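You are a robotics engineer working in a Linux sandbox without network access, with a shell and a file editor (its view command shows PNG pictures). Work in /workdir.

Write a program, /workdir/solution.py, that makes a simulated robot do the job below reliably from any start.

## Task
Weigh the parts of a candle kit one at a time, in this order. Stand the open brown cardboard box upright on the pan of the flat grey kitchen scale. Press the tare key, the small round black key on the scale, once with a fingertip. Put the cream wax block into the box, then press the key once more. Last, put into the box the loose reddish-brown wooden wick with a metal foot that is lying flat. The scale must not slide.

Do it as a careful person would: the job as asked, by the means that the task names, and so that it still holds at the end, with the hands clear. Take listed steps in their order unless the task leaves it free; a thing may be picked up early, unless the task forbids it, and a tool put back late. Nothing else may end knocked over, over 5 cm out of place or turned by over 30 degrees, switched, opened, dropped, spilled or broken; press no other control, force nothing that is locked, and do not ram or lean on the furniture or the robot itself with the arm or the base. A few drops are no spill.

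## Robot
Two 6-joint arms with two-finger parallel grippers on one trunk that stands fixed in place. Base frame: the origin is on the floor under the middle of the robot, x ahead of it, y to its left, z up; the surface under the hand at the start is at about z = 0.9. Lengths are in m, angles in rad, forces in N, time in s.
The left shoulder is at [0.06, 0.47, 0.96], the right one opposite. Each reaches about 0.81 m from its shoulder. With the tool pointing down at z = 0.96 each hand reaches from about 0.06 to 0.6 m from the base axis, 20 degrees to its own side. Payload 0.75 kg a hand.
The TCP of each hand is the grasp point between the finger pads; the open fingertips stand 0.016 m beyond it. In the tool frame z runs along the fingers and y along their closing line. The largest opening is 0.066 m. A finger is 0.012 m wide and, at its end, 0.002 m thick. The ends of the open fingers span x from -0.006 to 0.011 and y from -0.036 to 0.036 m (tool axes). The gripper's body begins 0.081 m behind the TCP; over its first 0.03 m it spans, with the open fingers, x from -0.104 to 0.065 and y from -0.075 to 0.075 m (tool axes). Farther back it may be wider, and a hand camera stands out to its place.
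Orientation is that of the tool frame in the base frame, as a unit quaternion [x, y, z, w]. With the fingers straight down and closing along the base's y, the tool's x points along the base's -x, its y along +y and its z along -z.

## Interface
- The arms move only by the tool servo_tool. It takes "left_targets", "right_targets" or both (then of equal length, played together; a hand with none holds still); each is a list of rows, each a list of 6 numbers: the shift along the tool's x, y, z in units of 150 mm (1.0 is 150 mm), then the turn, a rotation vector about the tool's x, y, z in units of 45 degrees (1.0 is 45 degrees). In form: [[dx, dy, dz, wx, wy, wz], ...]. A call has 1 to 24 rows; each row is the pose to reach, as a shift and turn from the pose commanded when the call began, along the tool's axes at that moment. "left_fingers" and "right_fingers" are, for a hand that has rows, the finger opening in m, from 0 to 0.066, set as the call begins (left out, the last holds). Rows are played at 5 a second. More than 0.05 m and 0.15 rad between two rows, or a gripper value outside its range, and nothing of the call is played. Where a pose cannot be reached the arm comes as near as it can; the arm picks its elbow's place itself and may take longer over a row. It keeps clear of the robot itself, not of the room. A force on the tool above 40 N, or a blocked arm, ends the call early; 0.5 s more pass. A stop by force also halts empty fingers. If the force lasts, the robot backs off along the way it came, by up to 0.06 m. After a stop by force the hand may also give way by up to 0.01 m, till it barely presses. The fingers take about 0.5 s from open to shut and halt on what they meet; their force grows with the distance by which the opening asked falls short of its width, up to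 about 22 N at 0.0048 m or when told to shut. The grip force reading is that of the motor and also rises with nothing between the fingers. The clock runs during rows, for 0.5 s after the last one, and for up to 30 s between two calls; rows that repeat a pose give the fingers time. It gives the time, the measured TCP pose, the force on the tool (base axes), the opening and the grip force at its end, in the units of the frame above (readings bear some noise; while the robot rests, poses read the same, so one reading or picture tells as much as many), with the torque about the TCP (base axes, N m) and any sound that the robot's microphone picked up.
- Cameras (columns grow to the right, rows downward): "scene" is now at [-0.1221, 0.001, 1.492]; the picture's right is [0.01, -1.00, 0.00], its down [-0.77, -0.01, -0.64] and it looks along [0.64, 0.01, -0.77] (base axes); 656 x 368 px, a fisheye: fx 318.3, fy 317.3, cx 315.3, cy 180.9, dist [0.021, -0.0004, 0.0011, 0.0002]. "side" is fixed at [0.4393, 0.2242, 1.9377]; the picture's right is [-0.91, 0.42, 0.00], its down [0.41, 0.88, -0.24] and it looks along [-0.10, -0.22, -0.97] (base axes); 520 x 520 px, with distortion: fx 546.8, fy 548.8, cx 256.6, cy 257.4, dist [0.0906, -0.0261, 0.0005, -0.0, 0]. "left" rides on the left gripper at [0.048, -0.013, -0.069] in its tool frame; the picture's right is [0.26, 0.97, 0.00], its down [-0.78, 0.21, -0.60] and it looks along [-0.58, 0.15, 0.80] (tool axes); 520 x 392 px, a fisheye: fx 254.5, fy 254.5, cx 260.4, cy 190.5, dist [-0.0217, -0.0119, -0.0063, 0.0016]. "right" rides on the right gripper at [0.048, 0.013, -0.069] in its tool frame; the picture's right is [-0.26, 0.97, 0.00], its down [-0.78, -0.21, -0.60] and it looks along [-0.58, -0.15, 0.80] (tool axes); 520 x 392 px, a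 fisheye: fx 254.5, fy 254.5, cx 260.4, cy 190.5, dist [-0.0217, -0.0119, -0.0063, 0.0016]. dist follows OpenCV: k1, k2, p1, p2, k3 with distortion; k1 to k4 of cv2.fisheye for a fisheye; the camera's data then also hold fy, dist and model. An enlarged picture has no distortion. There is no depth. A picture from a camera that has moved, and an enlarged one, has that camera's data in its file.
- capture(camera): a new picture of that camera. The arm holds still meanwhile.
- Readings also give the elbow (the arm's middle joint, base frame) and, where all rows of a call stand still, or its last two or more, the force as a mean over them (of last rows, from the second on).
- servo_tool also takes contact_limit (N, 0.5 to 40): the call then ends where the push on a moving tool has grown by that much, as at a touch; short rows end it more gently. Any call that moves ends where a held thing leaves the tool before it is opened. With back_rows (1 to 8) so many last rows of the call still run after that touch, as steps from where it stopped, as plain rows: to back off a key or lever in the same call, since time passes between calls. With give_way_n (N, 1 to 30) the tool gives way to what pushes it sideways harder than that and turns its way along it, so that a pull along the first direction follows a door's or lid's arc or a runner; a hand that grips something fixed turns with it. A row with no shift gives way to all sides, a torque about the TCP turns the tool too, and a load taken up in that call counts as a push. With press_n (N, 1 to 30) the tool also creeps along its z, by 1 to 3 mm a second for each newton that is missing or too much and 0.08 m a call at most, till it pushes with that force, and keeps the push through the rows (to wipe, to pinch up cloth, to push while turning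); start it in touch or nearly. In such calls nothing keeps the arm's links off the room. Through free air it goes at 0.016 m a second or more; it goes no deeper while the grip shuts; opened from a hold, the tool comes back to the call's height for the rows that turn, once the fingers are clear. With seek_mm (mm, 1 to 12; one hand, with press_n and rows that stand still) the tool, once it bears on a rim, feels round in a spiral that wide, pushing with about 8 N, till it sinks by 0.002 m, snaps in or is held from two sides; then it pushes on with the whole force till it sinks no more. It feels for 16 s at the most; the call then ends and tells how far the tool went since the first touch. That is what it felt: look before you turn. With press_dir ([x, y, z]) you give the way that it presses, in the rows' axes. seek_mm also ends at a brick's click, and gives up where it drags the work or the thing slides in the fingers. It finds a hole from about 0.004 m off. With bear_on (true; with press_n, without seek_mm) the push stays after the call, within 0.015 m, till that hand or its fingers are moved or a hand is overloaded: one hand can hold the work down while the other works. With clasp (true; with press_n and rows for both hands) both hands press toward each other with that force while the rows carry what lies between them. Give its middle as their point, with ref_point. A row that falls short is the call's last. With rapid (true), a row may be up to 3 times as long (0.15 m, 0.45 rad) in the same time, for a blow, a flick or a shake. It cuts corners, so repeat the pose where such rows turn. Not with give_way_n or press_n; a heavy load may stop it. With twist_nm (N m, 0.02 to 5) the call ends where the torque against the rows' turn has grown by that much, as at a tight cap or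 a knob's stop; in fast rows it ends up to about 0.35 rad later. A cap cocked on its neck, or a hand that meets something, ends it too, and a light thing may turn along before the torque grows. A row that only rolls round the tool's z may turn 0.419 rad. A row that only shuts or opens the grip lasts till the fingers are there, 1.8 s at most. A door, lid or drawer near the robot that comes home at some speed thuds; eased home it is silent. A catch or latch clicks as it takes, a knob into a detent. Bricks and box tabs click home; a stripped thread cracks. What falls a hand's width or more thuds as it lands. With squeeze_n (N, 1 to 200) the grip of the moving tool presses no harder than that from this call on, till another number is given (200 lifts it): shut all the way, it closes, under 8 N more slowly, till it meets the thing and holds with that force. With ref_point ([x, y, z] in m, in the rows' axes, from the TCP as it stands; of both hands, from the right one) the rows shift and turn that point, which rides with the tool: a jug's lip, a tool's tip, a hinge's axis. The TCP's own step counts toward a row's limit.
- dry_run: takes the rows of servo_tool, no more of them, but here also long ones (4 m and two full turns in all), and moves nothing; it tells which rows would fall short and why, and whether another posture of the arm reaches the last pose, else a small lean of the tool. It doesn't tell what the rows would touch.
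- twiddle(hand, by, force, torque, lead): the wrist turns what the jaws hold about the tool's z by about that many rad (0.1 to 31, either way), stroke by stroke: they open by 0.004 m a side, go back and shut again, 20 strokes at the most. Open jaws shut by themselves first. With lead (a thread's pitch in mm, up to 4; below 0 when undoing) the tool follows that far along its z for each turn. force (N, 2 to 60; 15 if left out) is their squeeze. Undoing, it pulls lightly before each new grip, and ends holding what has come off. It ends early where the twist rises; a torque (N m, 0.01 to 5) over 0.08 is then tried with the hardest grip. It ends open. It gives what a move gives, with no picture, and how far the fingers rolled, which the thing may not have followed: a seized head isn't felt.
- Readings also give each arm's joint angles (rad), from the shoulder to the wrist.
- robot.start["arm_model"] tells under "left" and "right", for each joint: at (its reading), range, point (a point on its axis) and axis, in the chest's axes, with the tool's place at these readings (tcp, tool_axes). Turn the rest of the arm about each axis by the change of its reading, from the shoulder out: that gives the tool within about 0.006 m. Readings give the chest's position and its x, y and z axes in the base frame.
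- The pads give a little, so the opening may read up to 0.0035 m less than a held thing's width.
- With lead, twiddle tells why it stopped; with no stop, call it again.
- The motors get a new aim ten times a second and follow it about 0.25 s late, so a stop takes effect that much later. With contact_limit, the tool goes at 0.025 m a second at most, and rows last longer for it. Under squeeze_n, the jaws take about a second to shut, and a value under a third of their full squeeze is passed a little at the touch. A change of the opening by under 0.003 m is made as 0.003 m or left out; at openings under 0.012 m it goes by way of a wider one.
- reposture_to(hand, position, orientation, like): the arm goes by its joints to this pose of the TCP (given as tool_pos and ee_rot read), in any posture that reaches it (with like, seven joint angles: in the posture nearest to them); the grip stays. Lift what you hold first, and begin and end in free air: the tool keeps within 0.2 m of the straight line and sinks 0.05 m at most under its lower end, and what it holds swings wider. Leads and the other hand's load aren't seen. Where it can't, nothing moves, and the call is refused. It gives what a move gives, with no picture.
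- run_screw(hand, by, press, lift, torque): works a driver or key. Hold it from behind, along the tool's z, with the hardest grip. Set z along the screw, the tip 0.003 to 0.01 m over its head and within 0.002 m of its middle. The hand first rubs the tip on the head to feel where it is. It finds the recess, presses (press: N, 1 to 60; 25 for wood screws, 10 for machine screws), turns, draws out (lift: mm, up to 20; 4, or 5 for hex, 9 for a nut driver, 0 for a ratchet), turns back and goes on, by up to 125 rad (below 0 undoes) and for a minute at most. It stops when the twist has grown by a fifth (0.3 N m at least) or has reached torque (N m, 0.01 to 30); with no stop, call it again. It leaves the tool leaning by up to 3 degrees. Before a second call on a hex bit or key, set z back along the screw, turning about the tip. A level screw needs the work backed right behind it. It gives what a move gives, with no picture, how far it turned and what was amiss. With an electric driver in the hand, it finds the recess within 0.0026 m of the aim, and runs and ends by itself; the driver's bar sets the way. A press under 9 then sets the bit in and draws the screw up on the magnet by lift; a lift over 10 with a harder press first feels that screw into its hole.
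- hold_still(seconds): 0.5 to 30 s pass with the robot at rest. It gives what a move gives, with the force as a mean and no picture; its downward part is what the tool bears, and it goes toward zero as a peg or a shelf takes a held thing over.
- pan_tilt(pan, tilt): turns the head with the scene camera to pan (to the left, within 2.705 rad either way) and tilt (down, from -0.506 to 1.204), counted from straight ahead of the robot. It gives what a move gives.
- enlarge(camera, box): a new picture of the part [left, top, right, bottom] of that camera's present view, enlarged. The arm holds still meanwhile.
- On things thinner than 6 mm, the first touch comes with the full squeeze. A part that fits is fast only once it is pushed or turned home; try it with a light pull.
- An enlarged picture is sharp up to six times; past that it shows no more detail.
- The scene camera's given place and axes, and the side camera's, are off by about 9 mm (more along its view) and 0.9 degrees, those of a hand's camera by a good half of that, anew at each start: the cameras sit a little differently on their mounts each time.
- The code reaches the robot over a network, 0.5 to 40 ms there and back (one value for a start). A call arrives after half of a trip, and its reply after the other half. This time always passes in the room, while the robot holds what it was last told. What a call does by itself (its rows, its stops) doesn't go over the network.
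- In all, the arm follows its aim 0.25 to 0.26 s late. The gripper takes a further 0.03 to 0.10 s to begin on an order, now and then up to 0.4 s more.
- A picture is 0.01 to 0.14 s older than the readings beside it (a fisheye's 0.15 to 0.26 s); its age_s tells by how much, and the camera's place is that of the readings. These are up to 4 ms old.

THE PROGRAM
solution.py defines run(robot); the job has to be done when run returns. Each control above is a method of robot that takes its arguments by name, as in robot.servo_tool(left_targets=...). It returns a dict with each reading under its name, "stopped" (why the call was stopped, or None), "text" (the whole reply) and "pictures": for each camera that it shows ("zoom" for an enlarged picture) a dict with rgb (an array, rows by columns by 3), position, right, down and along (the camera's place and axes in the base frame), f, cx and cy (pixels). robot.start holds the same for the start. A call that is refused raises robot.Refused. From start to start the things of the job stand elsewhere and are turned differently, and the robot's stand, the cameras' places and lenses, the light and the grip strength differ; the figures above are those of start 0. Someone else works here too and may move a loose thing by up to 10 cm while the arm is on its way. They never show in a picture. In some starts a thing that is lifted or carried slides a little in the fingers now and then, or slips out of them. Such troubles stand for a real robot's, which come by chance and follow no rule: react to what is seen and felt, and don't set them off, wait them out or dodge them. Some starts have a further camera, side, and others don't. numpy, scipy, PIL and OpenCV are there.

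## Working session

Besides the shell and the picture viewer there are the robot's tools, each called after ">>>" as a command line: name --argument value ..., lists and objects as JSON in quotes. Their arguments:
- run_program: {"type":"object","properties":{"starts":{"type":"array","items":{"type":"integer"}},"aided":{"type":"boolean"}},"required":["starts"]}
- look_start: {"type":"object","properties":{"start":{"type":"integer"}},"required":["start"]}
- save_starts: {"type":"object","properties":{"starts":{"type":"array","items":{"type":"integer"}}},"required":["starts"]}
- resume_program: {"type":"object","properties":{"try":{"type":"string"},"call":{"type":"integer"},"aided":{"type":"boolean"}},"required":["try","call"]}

Start 0 reads:
time: 0.0
left_tool_pos: [0.2618, 0.1261, 1.1765]
left_ee_rot: [0.0, 1.0, 0.005, -0.003]
left_wrist_force: [0.5, 0.3, 0.0]
left_ft_torque: [0.06, 0.04, 0.0]
left_grip_width: 0.0659
left_gripper_force: 0.0
left_joint angles: [1.04, 0.269, 0.0, 0.805, 0.0, 2.079, 1.04]
left_elbow: [0.1292, 0.352, 1.233]
right_tool_pos: [0.3005, -0.4699, 1.1581]
right_ee_rot: [0.002, 1.0, 0.0, -0.003]
right_wrist_force: [0.3, 0.8, -0.8]
right_ft_torque: [-0.07, -0.09, 0.01]
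right_grip_width: 0.0659
right_gripper_force: 0.0
right_joint angles: [0.0, -0.335, 0.0, 1.585, 0.0, 1.901, 0.002]
right_elbow: [0.0181, -0.4701, 1.263]
chest position: [-0.0001, 0.0001, 0.9602]
chest axes: [[1.0, 0.0, 0.0], [0.0, 1.0, 0.0], [0.0, 0.0, 1.0]]
head pan, tilt: [0.01, 0.878]
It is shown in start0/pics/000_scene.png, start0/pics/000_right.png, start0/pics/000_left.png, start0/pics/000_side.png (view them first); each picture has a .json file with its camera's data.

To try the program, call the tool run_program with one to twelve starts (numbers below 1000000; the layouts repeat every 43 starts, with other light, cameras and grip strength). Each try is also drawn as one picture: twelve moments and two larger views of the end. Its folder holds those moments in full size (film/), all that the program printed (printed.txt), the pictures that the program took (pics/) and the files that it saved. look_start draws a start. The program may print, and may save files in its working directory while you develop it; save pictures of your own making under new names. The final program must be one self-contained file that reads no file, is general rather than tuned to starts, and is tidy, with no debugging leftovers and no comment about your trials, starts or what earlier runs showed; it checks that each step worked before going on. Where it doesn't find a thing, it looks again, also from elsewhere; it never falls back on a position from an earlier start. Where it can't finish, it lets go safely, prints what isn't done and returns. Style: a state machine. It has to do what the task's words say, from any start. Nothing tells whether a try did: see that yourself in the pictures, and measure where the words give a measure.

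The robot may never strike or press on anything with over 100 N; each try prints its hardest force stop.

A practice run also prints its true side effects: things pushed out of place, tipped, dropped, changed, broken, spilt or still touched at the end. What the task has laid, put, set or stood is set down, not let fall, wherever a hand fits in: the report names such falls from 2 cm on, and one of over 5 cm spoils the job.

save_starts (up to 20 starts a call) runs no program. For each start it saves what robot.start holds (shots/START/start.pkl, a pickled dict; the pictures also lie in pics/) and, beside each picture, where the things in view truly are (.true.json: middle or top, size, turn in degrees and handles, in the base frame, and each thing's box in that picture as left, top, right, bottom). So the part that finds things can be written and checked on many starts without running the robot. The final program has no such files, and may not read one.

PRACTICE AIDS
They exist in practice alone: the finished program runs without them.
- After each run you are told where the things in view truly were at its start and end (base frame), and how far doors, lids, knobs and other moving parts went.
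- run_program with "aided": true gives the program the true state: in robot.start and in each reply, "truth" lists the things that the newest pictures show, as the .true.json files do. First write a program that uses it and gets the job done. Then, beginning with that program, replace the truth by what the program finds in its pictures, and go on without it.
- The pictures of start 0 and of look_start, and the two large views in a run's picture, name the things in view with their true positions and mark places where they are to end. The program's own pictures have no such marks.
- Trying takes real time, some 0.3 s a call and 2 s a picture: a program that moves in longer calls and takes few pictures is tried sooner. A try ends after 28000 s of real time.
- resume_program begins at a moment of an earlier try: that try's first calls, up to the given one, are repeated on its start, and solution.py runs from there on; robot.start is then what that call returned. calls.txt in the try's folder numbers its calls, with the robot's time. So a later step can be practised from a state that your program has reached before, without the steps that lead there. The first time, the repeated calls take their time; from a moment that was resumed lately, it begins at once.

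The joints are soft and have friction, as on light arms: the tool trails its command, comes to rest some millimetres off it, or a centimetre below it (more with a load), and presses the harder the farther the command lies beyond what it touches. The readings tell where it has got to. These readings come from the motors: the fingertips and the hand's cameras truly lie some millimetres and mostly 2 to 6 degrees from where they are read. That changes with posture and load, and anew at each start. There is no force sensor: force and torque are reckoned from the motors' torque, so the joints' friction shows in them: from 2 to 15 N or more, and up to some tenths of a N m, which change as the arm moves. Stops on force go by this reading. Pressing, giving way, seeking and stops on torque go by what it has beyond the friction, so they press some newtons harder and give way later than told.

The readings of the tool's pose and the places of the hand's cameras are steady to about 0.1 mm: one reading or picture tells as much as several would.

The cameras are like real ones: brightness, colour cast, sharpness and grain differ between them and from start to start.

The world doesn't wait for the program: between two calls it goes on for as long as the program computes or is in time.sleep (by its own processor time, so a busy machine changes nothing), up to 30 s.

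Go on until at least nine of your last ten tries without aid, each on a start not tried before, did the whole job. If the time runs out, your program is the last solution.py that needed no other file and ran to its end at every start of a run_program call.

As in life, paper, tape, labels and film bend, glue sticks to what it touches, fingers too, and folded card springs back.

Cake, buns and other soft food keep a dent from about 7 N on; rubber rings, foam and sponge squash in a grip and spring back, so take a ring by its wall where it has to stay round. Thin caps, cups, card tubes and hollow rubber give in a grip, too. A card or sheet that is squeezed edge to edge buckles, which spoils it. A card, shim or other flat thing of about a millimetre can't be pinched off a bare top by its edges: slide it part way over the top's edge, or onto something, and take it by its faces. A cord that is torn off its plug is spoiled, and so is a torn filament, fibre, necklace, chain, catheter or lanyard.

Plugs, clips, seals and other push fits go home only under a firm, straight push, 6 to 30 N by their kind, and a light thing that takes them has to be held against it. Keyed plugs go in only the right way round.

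```bash
cd /workdir; ls -laR . | head -50; cat start0/pics/*.json; nproc; python3 -c "import cv2, scipy, numpy; print(cv2.__version__, scipy.__version__, numpy.__version__)"; python3 --version
```

```text
.:
total 16
drwxr-xr-x  4 agent agent 4096 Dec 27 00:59 .
drwxr-xr-x 22 root  root  4096 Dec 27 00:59 ..
drwxr-xr-x  2 agent agent 4096 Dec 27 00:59 pics
drwxr-xr-x  3 agent agent 4096 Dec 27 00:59 start0

./pics:
total 8
drwxr-xr-x 2 agent agent 4096 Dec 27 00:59 .
drwxr-xr-x 4 agent agent 4096 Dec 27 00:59 ..

./start0:
total 12
drwxr-xr-x 3 agent agent 4096 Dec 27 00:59 .
drwxr-xr-x 4 agent agent 4096 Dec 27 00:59 ..
drwxr-xr-x 2 agent agent 4096 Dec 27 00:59 pics

./start0/pics:
total 1252
drwxr-xr-x 2 agent agent   4096 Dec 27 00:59 .
drwxr-xr-x 3 agent agent   4096 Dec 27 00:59 ..
-rw-r--r-- 1 agent agent    272 Jan  1  1970 000_left.json
-rw-r--r-- 1 agent agent 310598 Jan  1  1970 000_left.png
-rw-r--r-- 1 agent agent    276 Jan  1  1970 000_right.json
-rw-r--r-- 1 agent agent 305737 Jan  1  1970 000_right.png
-rw-r--r-- 1 agent agent    272 Jan  1  1970 000_scene.json
-rw-r--r-- 1 agent agent 298994 Jan  1  1970 000_scene.png
-rw-r--r-- 1 agent agent    273 Jan  1  1970 000_side.json
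-rw-r--r-- 1 agent agent 338613 Jan  1  1970 000_side.png
{"position": [0.2137, 0.1123, 1.2464], "right": [-0.2559, 0.9666, 0.01], "down": [0.7787, 0.2001, 0.5947], "along": [0.5729, 0.16, -0.8039], "f": 254.5, "cx": 260.4, "cy": 190.5, "fy": 254.5, "dist": [-0.0217, -0.0119, -0.0063, 0.0016], "model": "fisheye", "age_s": 0.188}{"position": [0.2536, -0.458, 1.2273], "right": [0.2589, 0.9659, -0.0028], "down": [0.7798, -0.2073, 0.5907], "along": [0.57, -0.1551, -0.8068], "f": 254.5, "cx": 260.4, "cy": 190.5, "fy": 254.5, "dist": [-0.0217, -0.0119, -0.0063, 0.0016], "model": "fisheye", "age_s": 0.238}{"position": [-0.1221, 0.001, 1.492], "right": [0.0113, -0.9999, 0.0], "down": [-0.7688, -0.0087, -0.6394], "along": [0.6394, 0.0072, -0.7689], "f": 318.3, "cx": 315.3, "cy": 180.9, "fy": 317.3, "dist": [0.021, -0.0004, 0.0011, 0.0002], "model": "fisheye", "age_s": 0.205}{"position": [0.4393, 0.2242, 1.9377], "right": [-0.9083, 0.4184, 0.0], "down": [0.4065, 0.8824, -0.237], "along": [-0.0992, -0.2153, -0.9715], "f": 546.8, "cx": 256.6, "cy": 257.4, "fy": 548.8, "dist": [0.0906, -0.0261, 0.0005, -0.0, 0], "model": "radial", "age_s": 0.112}2
4.12.0 1.16.1 2.3.5
Python 3.13.15
```

View /workdir/start0/pics/000_scene.png

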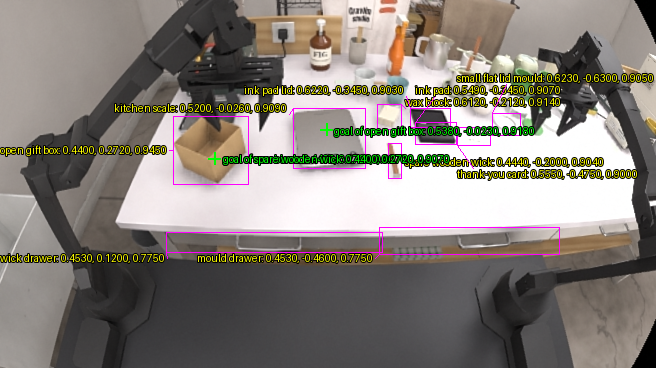

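View /workdir/start0/pics/000_right.png

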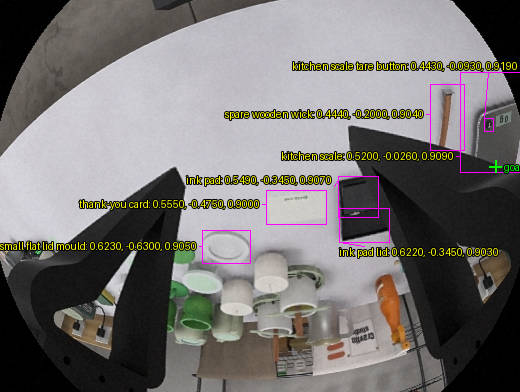

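View /workdir/start0/pics/000_left.png

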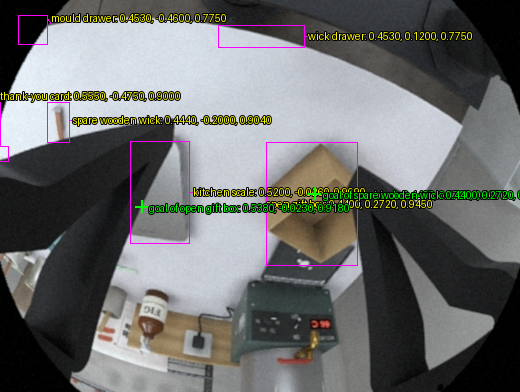

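View /workdir/start0/pics/000_side.png

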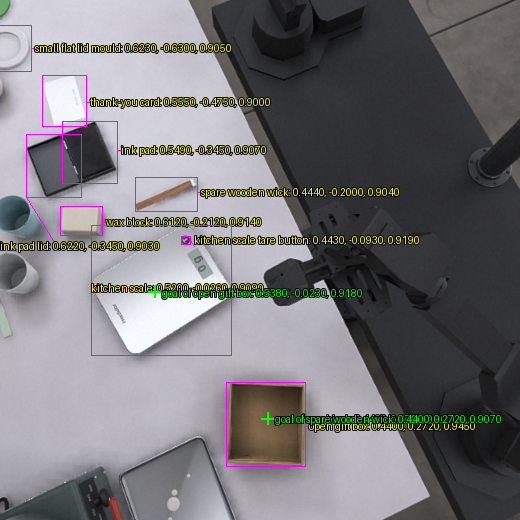

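>>> save_starts --starts '[0,1,2,3,4,5,6,7,8,9,10,11,12,13,14,15,16,17,18,19]'

```text
shots/0: start.pkl, pics/000_scene.true.json, pics/000_right.true.json, pics/000_left.true.json, pics/000_side.true.json
shots/1: start.pkl, pics/000_scene.true.json, pics/000_right.true.json, pics/000_left.true.json, pics/000_side.true.json
shots/2: start.pkl, pics/000_scene.true.json, pics/000_right.true.json, pics/000_left.true.json, pics/000_side.true.json
shots/3: start.pkl, pics/000_scene.true.json, pics/000_right.true.json, pics/000_left.true.json, pics/000_side.true.json
shots/4: start.pkl, pics/000_scene.true.json, pics/000_right.true.json, pics/000_left.true.json, pics/000_side.true.json
shots/5: start.pkl, pics/000_scene.true.json, pics/000_right.true.json, pics/000_left.true.json, pics/000_side.true.json
shots/6: start.pkl, pics/000_scene.true.json, pics/000_right.true.json, pics/000_left.true.json, pics/000_side.true.json
shots/7: start.pkl, pics/000_scene.true.json, pics/000_right.true.json, pics/000_left.true.json, pics/000_side.true.json
shots/8: start.pkl, pics/000_scene.true.json, pics/000_right.true.json, pics/000_left.true.json, pics/000_side.true.json
shots/9: start.pkl, pics/000_scene.true.json, pics/000_right.true.json, pics/000_left.true.json, pics/000_side.true.json
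shots/10: start.pkl, pics/000_scene.true.json, pics/000_right.true.json, pics/000_left.true.json, pics/000_side.true.json
shots/11: start.pkl, pics/000_scene.true.json, pics/000_right.true.json, pics/000_left.true.json, pics/000_side.true.json
shots/12: start.pkl, pics/000_scene.true.json, pics/000_right.true.json, pics/000_left.true.json, pics/000_side.true.json
shots/13: start.pkl, pics/000_scene.true.json, pics/000_right.true.json, pics/000_left.true.json, pics/000_side.true.json
shots/14: start.pkl, pics/000_scene.true.json, pics/000_right.true.json, pics/000_left.true.json, pics/000_side.true.json
shots/15: start.pkl, pics/000_scene.true.json, pics/000_right.true.json, pics/000_left.true.json, pics/000_side.true.json
shots/16: start.pkl, pics/000_scene.true.json, pics/000_right.true.json, pics/000_left.true.json, pics/000_side.true.json
shots/17: start.pkl, pics/000_scene.true.json, pics/000_right.true.json, pics/000_left.true.json, pics/000_side.true.json
shots/18: start.pkl, pics/000_scene.true.json, pics/000_right.true.json, pics/000_left.true.json, pics/000_side.true.json
shots/19: start.pkl, pics/000_scene.true.json, pics/000_right.true.json, pics/000_left.true.json, pics/000_side.true.json
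```

>>> save_starts --starts '[20,21,22,23,24,25,26,27,28,29,30,31,32,33,34,35,36,37,38,39]'

```text
shots/20: start.pkl, pics/000_scene.true.json, pics/000_right.true.json, pics/000_left.true.json, pics/000_side.true.json
shots/21: start.pkl, pics/000_scene.true.json, pics/000_right.true.json, pics/000_left.true.json, pics/000_side.true.json
shots/22: start.pkl, pics/000_scene.true.json, pics/000_right.true.json, pics/000_left.true.json, pics/000_side.true.json
shots/23: start.pkl, pics/000_scene.true.json, pics/000_right.true.json, pics/000_left.true.json, pics/000_side.true.json
shots/24: start.pkl, pics/000_scene.true.json, pics/000_right.true.json, pics/000_left.true.json, pics/000_side.true.json
shots/25: start.pkl, pics/000_scene.true.json, pics/000_right.true.json, pics/000_left.true.json, pics/000_side.true.json
shots/26: start.pkl, pics/000_scene.true.json, pics/000_right.true.json, pics/000_left.true.json, pics/000_side.true.json
shots/27: start.pkl, pics/000_scene.true.json, pics/000_right.true.json, pics/000_left.true.json, pics/000_side.true.json
shots/28: start.pkl, pics/000_scene.true.json, pics/000_right.true.json, pics/000_left.true.json, pics/000_side.true.json
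shots/29: start.pkl, pics/000_scene.true.json, pics/000_right.true.json, pics/000_left.true.json, pics/000_side.true.json
shots/30: start.pkl, pics/000_scene.true.json, pics/000_right.true.json, pics/000_left.true.json, pics/000_side.true.json
shots/31: start.pkl, pics/000_scene.true.json, pics/000_right.true.json, pics/000_left.true.json, pics/000_side.true.json
shots/32: start.pkl, pics/000_scene.true.json, pics/000_right.true.json, pics/000_left.true.json, pics/000_side.true.json
shots/33: start.pkl, pics/000_scene.true.json, pics/000_right.true.json, pics/000_left.true.json, pics/000_side.true.json
shots/34: start.pkl, pics/000_scene.true.json, pics/000_right.true.json, pics/000_left.true.json, pics/000_side.true.json
shots/35: start.pkl, pics/000_scene.true.json, pics/000_right.true.json, pics/000_left.true.json, pics/000_side.true.json
shots/36: start.pkl, pics/000_scene.true.json, pics/000_right.true.json, pics/000_left.true.json, pics/000_side.true.json
shots/37: start.pkl, pics/000_scene.true.json, pics/000_right.true.json, pics/000_left.true.json, pics/000_side.true.json
shots/38: start.pkl, pics/000_scene.true.json, pics/000_right.true.json, pics/000_left.true.json, pics/000_side.true.json
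shots/39: start.pkl, pics/000_scene.true.json, pics/000_right.true.json, pics/000_left.true.json, pics/000_side.true.json
```

```bash
cd /workdir; ls shots/0 shots/0/pics; cat shots/0/pics/000_scene.true.json; echo; cat shots/0/pics/000_side.true.json; python3 -c "
import pickle
d=pickle.load(open('shots/0/start.pkl','rb'))
for k,v in d.items():
    if k=='pictures':
        for c,p in v.items(): print(c,{a:(b if a!='rgb' else b.shape) for a,b in p.items()})
    else: print(k,repr(v))
"
```

```text
shots/0:
pics
start.pkl

shots/0/pics:
000_left.json
000_left.png
000_left.true.json
000_right.json
000_right.png
000_right.true.json
000_scene.json
000_scene.png
000_scene.true.json
000_side.json
000_side.png
000_side.true.json
{"time_s": 0.0, "things": [{"name": "open gift box", "centre": [0.44, 0.272, 0.945], "size": [0.125, 0.125, 0.09], "yaw": -117.0, "tilt": 0, "foot_top_z": [0.9, 0.99], "box": [173, 116, 248, 184]}, {"name": "kitchen scale pan", "top": [0.538, -0.023, 0.918], "size": [0.146, 0.14], "yaw": -82.0}, {"name": "kitchen scale tare button", "centre": [0.443, -0.093, 0.919], "handles": [[0.443, -0.093, 0.921]], "moves": "slides", "axis": [0.0, 0.0, -1.0], "now": -0.0, "shut_open": [0.0, 0.002]}, {"name": "wax block", "centre": [0.612, -0.212, 0.914], "size": [0.07, 0.05, 0.028], "yaw": -26.0, "tilt": 0, "foot_top_z": [0.9, 0.928], "box": [377, 104, 401, 129]}, {"name": "spare wooden wick", "centre": [0.444, -0.2, 0.904], "size": [0.019, 0.015, 0.127], "yaw": -90.0, "tilt": 93, "foot_top_z": [0.893, 0.915], "box": [388, 143, 401, 178]}, {"name": "kitchen scale", "centre": [0.52, -0.026, 0.909], "size": [0.17, 0.22, 0.018], "yaw": -82.0, "tilt": 0, "foot_top_z": [0.9, 0.918], "box": [293, 108, 365, 168]}, {"name": "thank-you card", "centre": [0.555, -0.475, 0.9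], "size": [0.1, 0.065, 0.0], "yaw": -96.0, "tilt": 0, "foot_top_z": [0.9, 0.9], "box": [457, 127, 490, 145]}, {"name": "ink pad", "centre": [0.549, -0.345, 0.907], "size": [0.11, 0.072, 0.014], "yaw": -90.0, "tilt": 0, "foot_top_z": [0.9, 0.914], "box": [415, 122, 456, 144]}, {"name": "mould drawer", "centre": [0.453, -0.46, 0.775], "handles": [[0.236, -0.46, 0.79]], "moves": "slides", "axis": [-1.0, 0.0, 0.0], "now": 0.0, "shut_open": [0.0, 0.36], "box": [379, 227, 559, 254]}, {"name": "ink pad lid", "centre": [0.622, -0.345, 0.903], "handles": [[0.658, -0.345, 0.907]], "moves": "turns", "axis": [0.0, 1.0, 0.0], "pivot": [0.586, -0.345, 0.912], "now": 180.0, "shut_open": [0.0, 180.0], "box": [410, 108, 450, 127]}, {"name": "small flat lid mould", "centre": [0.623, -0.63, 0.905], "size": [0.097, 0.097, 0.011], "yaw": -90.0, "tilt": 0, "foot_top_z": [0.9, 0.911], "box": [492, 113, 520, 135]}, {"name": "wick drawer", "centre": [0.453, 0.12, 0.775], "handles": [[0.236, 0.12, 0.79]], "moves": "slides", "axis": [-1.0, 0.0, 0.0], "now": 0.0, "shut_open": [0.0, 0.36], "box": [166, 232, 382, 252]}]}
{"time_s": 0.0, "things": [{"name": "open gift box", "centre": [0.44, 0.272, 0.945], "size": [0.125, 0.125, 0.09], "yaw": -117.0, "tilt": 0, "foot_top_z": [0.9, 0.99], "box": [226, 382, 305, 466]}, {"name": "kitchen scale pan", "top": [0.538, -0.023, 0.918], "size": [0.146, 0.14], "yaw": -82.0}, {"name": "kitchen scale tare button", "centre": [0.443, -0.093, 0.919], "handles": [[0.443, -0.093, 0.921]], "moves": "slides", "axis": [0.0, 0.0, -1.0], "now": -0.0, "shut_open": [0.0, 0.002], "box": [181, 236, 190, 244]}, {"name": "wax block", "centre": [0.612, -0.212, 0.914], "size": [0.07, 0.05, 0.028], "yaw": -26.0, "tilt": 0, "foot_top_z": [0.9, 0.928], "box": [60, 206, 102, 235]}, {"name":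 "spare wooden wick", "centre": [0.444, -0.2, 0.904], "size": [0.019, 0.015, 0.127], "yaw": -90.0, "tilt": 93, "foot_top_z": [0.893, 0.915], "box": [135, 177, 197, 211]}, {"name": "kitchen scale", "centre": [0.52, -0.026, 0.909], "size": [0.17, 0.22, 0.018], "yaw": -82.0, "tilt": 0, "foot_top_z": [0.9, 0.918], "box": [91, 225, 231, 355]}, {"name": "thank-you card", "centre": [0.555, -0.475, 0.9], "size": [0.1, 0.065, 0.0], "yaw": -96.0, "tilt": 0, "foot_top_z": [0.9, 0.9], "box": [42, 75, 86, 126]}, {"name": "ink pad", "centre": [0.549, -0.345, 0.907], "size": [0.11, 0.072, 0.014], "yaw": -90.0, "tilt": 0, "foot_top_z": [0.9, 0.914], "box": [62, 121, 117, 183]}, {"name": "mould drawer", "centre": [0.453, -0.46, 0.775], "handles": [[0.236, -0.46, 0.79]], "moves": "slides", "axis": [-1.0, 0.0, 0.0], "now": 0.0, "shut_open": [0.0, 0.36]}, {"name": "ink pad lid", "centre": [0.622, -0.345, 0.903], "handles": [[0.658, -0.345, 0.907]], "moves": "turns", "axis": [0.0, 1.0, 0.0], "pivot": [0.586, -0.345, 0.912], "now": 180.0, "shut_open": [0.0, 180.0], "box": [26, 134, 81, 197]}, {"name": "small flat lid mould", "centre": [0.623, -0.63, 0.905], "size": [0.097, 0.097, 0.011], "yaw": -90.0, "tilt": 0, "foot_top_z": [0.9, 0.911], "box": [-12, 25, 31, 71]}, {"name": "wick drawer", "centre": [0.453, 0.12, 0.775], "handles": [[0.236, 0.12, 0.79]], "moves": "slides", "axis": [-1.0, 0.0, 0.0], "now": 0.0, "shut_open": [0.0, 0.36]}]}stopped None
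text 'time: 0.0\nleft_tool_pos: [0.2618, 0.1261, 1.1765]\nleft_ee_rot: [0.0, 1.0, 0.005, -0.003]\nleft_wrist_force: [0.5, 0.3, 0.0]\nleft_ft_torque: [0.06, 0.04, 0.0]\nleft_grip_width: 0.0659\nleft_gripper_force: 0.0\nleft_joint angles: [1.04, 0.269, 0.0, 0.805, 0.0, 2.079, 1.04]\nleft_elbow: [0.1292, 0.352, 1.233]\nright_tool_pos: [0.3005, -0.4699, 1.1581]\nright_ee_rot: [0.002, 1.0, 0.0, -0.003]\nright_wrist_force: [0.3, 0.8, -0.8]\nright_ft_torque: [-0.07, -0.09, 0.01]\nright_grip_width: 0.0659\nright_gripper_force: 0.0\nright_joint angles: [0.0, -0.335, 0.0, 1.585, 0.0, 1.901, 0.002]\nright_elbow: [0.0181, -0.4701, 1.263]\nchest position: [-0.0001, 0.0001, 0.9602]\nchest axes: [[1.0, 0.0, 0.0], [0.0, 1.0, 0.0], [0.0, 0.0, 1.0]]\nhead pan, tilt: [0.01, 0.878]'
time 0.0
left_tool_pos [0.2618, 0.1261, 1.1765]
left_ee_rot [0.0, 1.0, 0.005, -0.003]
left_wrist_force [0.5, 0.3, 0.0]
left_ft_torque [0.06, 0.04, 0.0]
left_grip_width 0.0659
left_gripper_force 0.0
left_joint angles [1.04, 0.269, 0.0, 0.805, 0.0, 2.079, 1.04]
left_elbow [0.1292, 0.352, 1.233]
right_tool_pos [0.3005, -0.4699, 1.1581]
right_ee_rot [0.002, 1.0, 0.0, -0.003]
right_wrist_force [0.3, 0.8, -0.8]
right_ft_torque [-0.07, -0.09, 0.01]
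right_grip_width 0.0659
right_gripper_force 0.0
right_joint angles [0.0, -0.335, 0.0, 1.585, 0.0, 1.901, 0.002]
right_elbow [0.0181, -0.4701, 1.263]
chest position [-0.0001, 0.0001, 0.9602]
chest axes [[1.0, 0.0, 0.0], [0.0, 1.0, 0.0], [0.0, 0.0, 1.0]]
head pan, tilt [0.01, 0.878]
scene {'position': array([-1.221e-01,  1.000e-03,  1.492e+00]), 'right': array([ 0.0113, -0.9999,  0.    ]), 'down': array([-0.7688, -0.0087, -0.6394]), 'along': array([ 0.6394,  0.0072, -0.7689]), 'f': 318.3, 'cx': 315.3, 'cy': 180.9, 'fy': 317.3, 'dist': array([ 0.021 , -0.0004,  0.0011,  0.0002]), 'model': 'fisheye', 'age_s': 0.205, 'rgb': (368, 656, 3)}
right {'position': array([ 0.2536, -0.458 ,  1.2273]), 'right': array([ 0.2589,  0.9659, -0.0028]), 'down': array([ 0.7798, -0.2073,  0.5907]), 'along': array([ 0.57  , -0.1551, -0.8068]), 'f': 254.5, 'cx': 260.4, 'cy': 190.5, 'fy': 254.5, 'dist': array([-0.0217, -0.0119, -0.0063,  0.0016]), 'model': 'fisheye', 'age_s': 0.238, 'rgb': (392, 520, 3)}
left {'position': array([0.2137, 0.1123, 1.2464]), 'right': array([-0.2559,  0.9666,  0.01  ]), 'down': array([0.7787, 0.2001, 0.5947]), 'along': array([ 0.5729,  0.16  , -0.8039]), 'f': 254.5, 'cx': 260.4, 'cy': 190.5, 'fy': 254.5, 'dist': array([-0.0217, -0.0119, -0.0063,  0.0016]), 'model': 'fisheye', 'age_s': 0.188, 'rgb': (392, 520, 3)}
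side {'position': array([0.4393, 0.2242, 1.9377]), 'right': array([-0.9083,  0.4184,  0.    ]), 'down': array([ 0.4065,  0.8824, -0.237 ]), 'along': array([-0.0992, -0.2153, -0.9715]), 'f': 546.8, 'cx': 256.6, 'cy': 257.4, 'fy': 548.8, 'dist': array([ 0.0906, -0.0261,  0.0005, -0.    ,  0.    ]), 'model': 'radial', 'age_s': 0.112, 'rgb': (520, 520, 3)}
arm_model {'left': {'at': [1.04074, 0.26896, 0.0, 0.80547, -0.00017, 2.07851, 1.03987], 'range': [[-3.05433, 3.05433], [-1.81514, 1.22173], [0.0, 0.0], [0.03491, 3.10669], [-3.05433, 3.05433], [-1.8326, 2.19911], [-3.05433, 3.05433]], 'point': [[0.06, 0.47, -0.048], [0.06, 0.47, 0.0], [0.06, 0.47, 0.0], [0.1293, 0.3517, 0.2734], [0.2182, 0.1999, 0.3686], [0.2627, 0.1241, 0.4162], [0.2621, 0.1251, 0.3115]], 'axis': [[0.0, 0.0, -1.0], [0.8628, 0.5055, 0.0], [0.0, 0.0, 0.0], [0.8628, 0.5055, 0.0], [-0.4445, 0.7587, -0.4762], [0.8628, 0.5056, 0.0002], [0.0056, -0.0099, 0.9999]], 'slides': [False, False, False, False, False, False, False], 'tcp': [0.2616, 0.126, 0.2165], 'tool_axes': [[-1.0, 0.0, 0.0048], [0.0001, 1.0, 0.0099], [-0.0048, 0.0099, -0.9999]]}, 'right': {'at': [0.0, -0.33528, 0.0, 1.58406, 0.00035, 1.90154, 0.00227], 'range': [[-3.05433, 3.05433], [-1.81514, 1.22173], [0.0, 0.0], [0.03491, 3.10669], [-3.05433, 3.05433], [-1.8326, 2.19911], [-3.05433, 3.05433]], 'point': [[0.06, -0.47, -0.0481], [0.06, -0.47, 0.0], [0.06, -0.47, 0.0], [0.0175, -0.47, 0.3029], [0.2072, -0.47, 0.3662], [0.3021, -0.47, 0.3979], [0.3012, -0.47, 0.2931]], 'axis': [[0.0, 0.0, 1.0], [0.0, 1.0, 0.0], [0.0, 0.0, 0.0], [0.0, 1.0, 0.0], [0.9486, 0.0, 0.3166], [-0.0001, 1.0, 0.0003], [-0.0085, 0.0003, -1.0]], 'slides': [False, False, False, False, False, False, False], 'tcp': [0.3004, -0.47, 0.1981], 'tool_axes': [[-1.0, 0.0031, 0.0077], [0.0031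, 1.0, 0.0002], [-0.0077, 0.0003, -1.0]]}}
```

>>> save_starts --starts '[40,41,42,43,44,45,46,47,48,49,50,51,52,53,54,55,56,57,58,59]'

```text
shots/40: start.pkl, pics/000_scene.true.json, pics/000_right.true.json, pics/000_left.true.json, pics/000_side.true.json
shots/41: start.pkl, pics/000_scene.true.json, pics/000_right.true.json, pics/000_left.true.json, pics/000_side.true.json
shots/42: start.pkl, pics/000_scene.true.json, pics/000_right.true.json, pics/000_left.true.json, pics/000_side.true.json
shots/43: start.pkl, pics/000_scene.true.json, pics/000_right.true.json, pics/000_left.true.json, pics/000_side.true.json
shots/44: start.pkl, pics/000_scene.true.json, pics/000_right.true.json, pics/000_left.true.json, pics/000_side.true.json
shots/45: start.pkl, pics/000_scene.true.json, pics/000_right.true.json, pics/000_left.true.json, pics/000_side.true.json
shots/46: start.pkl, pics/000_scene.true.json, pics/000_right.true.json, pics/000_left.true.json, pics/000_side.true.json
shots/47: start.pkl, pics/000_scene.true.json, pics/000_right.true.json, pics/000_left.true.json, pics/000_side.true.json
shots/48: start.pkl, pics/000_scene.true.json, pics/000_right.true.json, pics/000_left.true.json, pics/000_side.true.json
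shots/49: start.pkl, pics/000_scene.true.json, pics/000_right.true.json, pics/000_left.true.json, pics/000_side.true.json
shots/50: start.pkl, pics/000_scene.true.json, pics/000_right.true.json, pics/000_left.true.json, pics/000_side.true.json
shots/51: start.pkl, pics/000_scene.true.json, pics/000_right.true.json, pics/000_left.true.json, pics/000_side.true.json
shots/52: start.pkl, pics/000_scene.true.json, pics/000_right.true.json, pics/000_left.true.json, pics/000_side.true.json
shots/53: start.pkl, pics/000_scene.true.json, pics/000_right.true.json, pics/000_left.true.json, pics/000_side.true.json
shots/54: start.pkl, pics/000_scene.true.json, pics/000_right.true.json, pics/000_left.true.json, pics/000_side.true.json
shots/55: start.pkl, pics/000_scene.true.json, pics/000_right.true.json, pics/000_left.true.json, pics/000_side.true.json
shots/56: start.pkl, pics/000_scene.true.json, pics/000_right.true.json, pics/000_left.true.json, pics/000_side.true.json
shots/57: start.pkl, pics/000_scene.true.json, pics/000_right.true.json, pics/000_left.true.json, pics/000_side.true.json
shots/58: start.pkl, pics/000_scene.true.json, pics/000_right.true.json, pics/000_left.true.json, pics/000_side.true.json
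shots/59: start.pkl, pics/000_scene.true.json, pics/000_right.true.json, pics/000_left.true.json, pics/000_side.true.json
```

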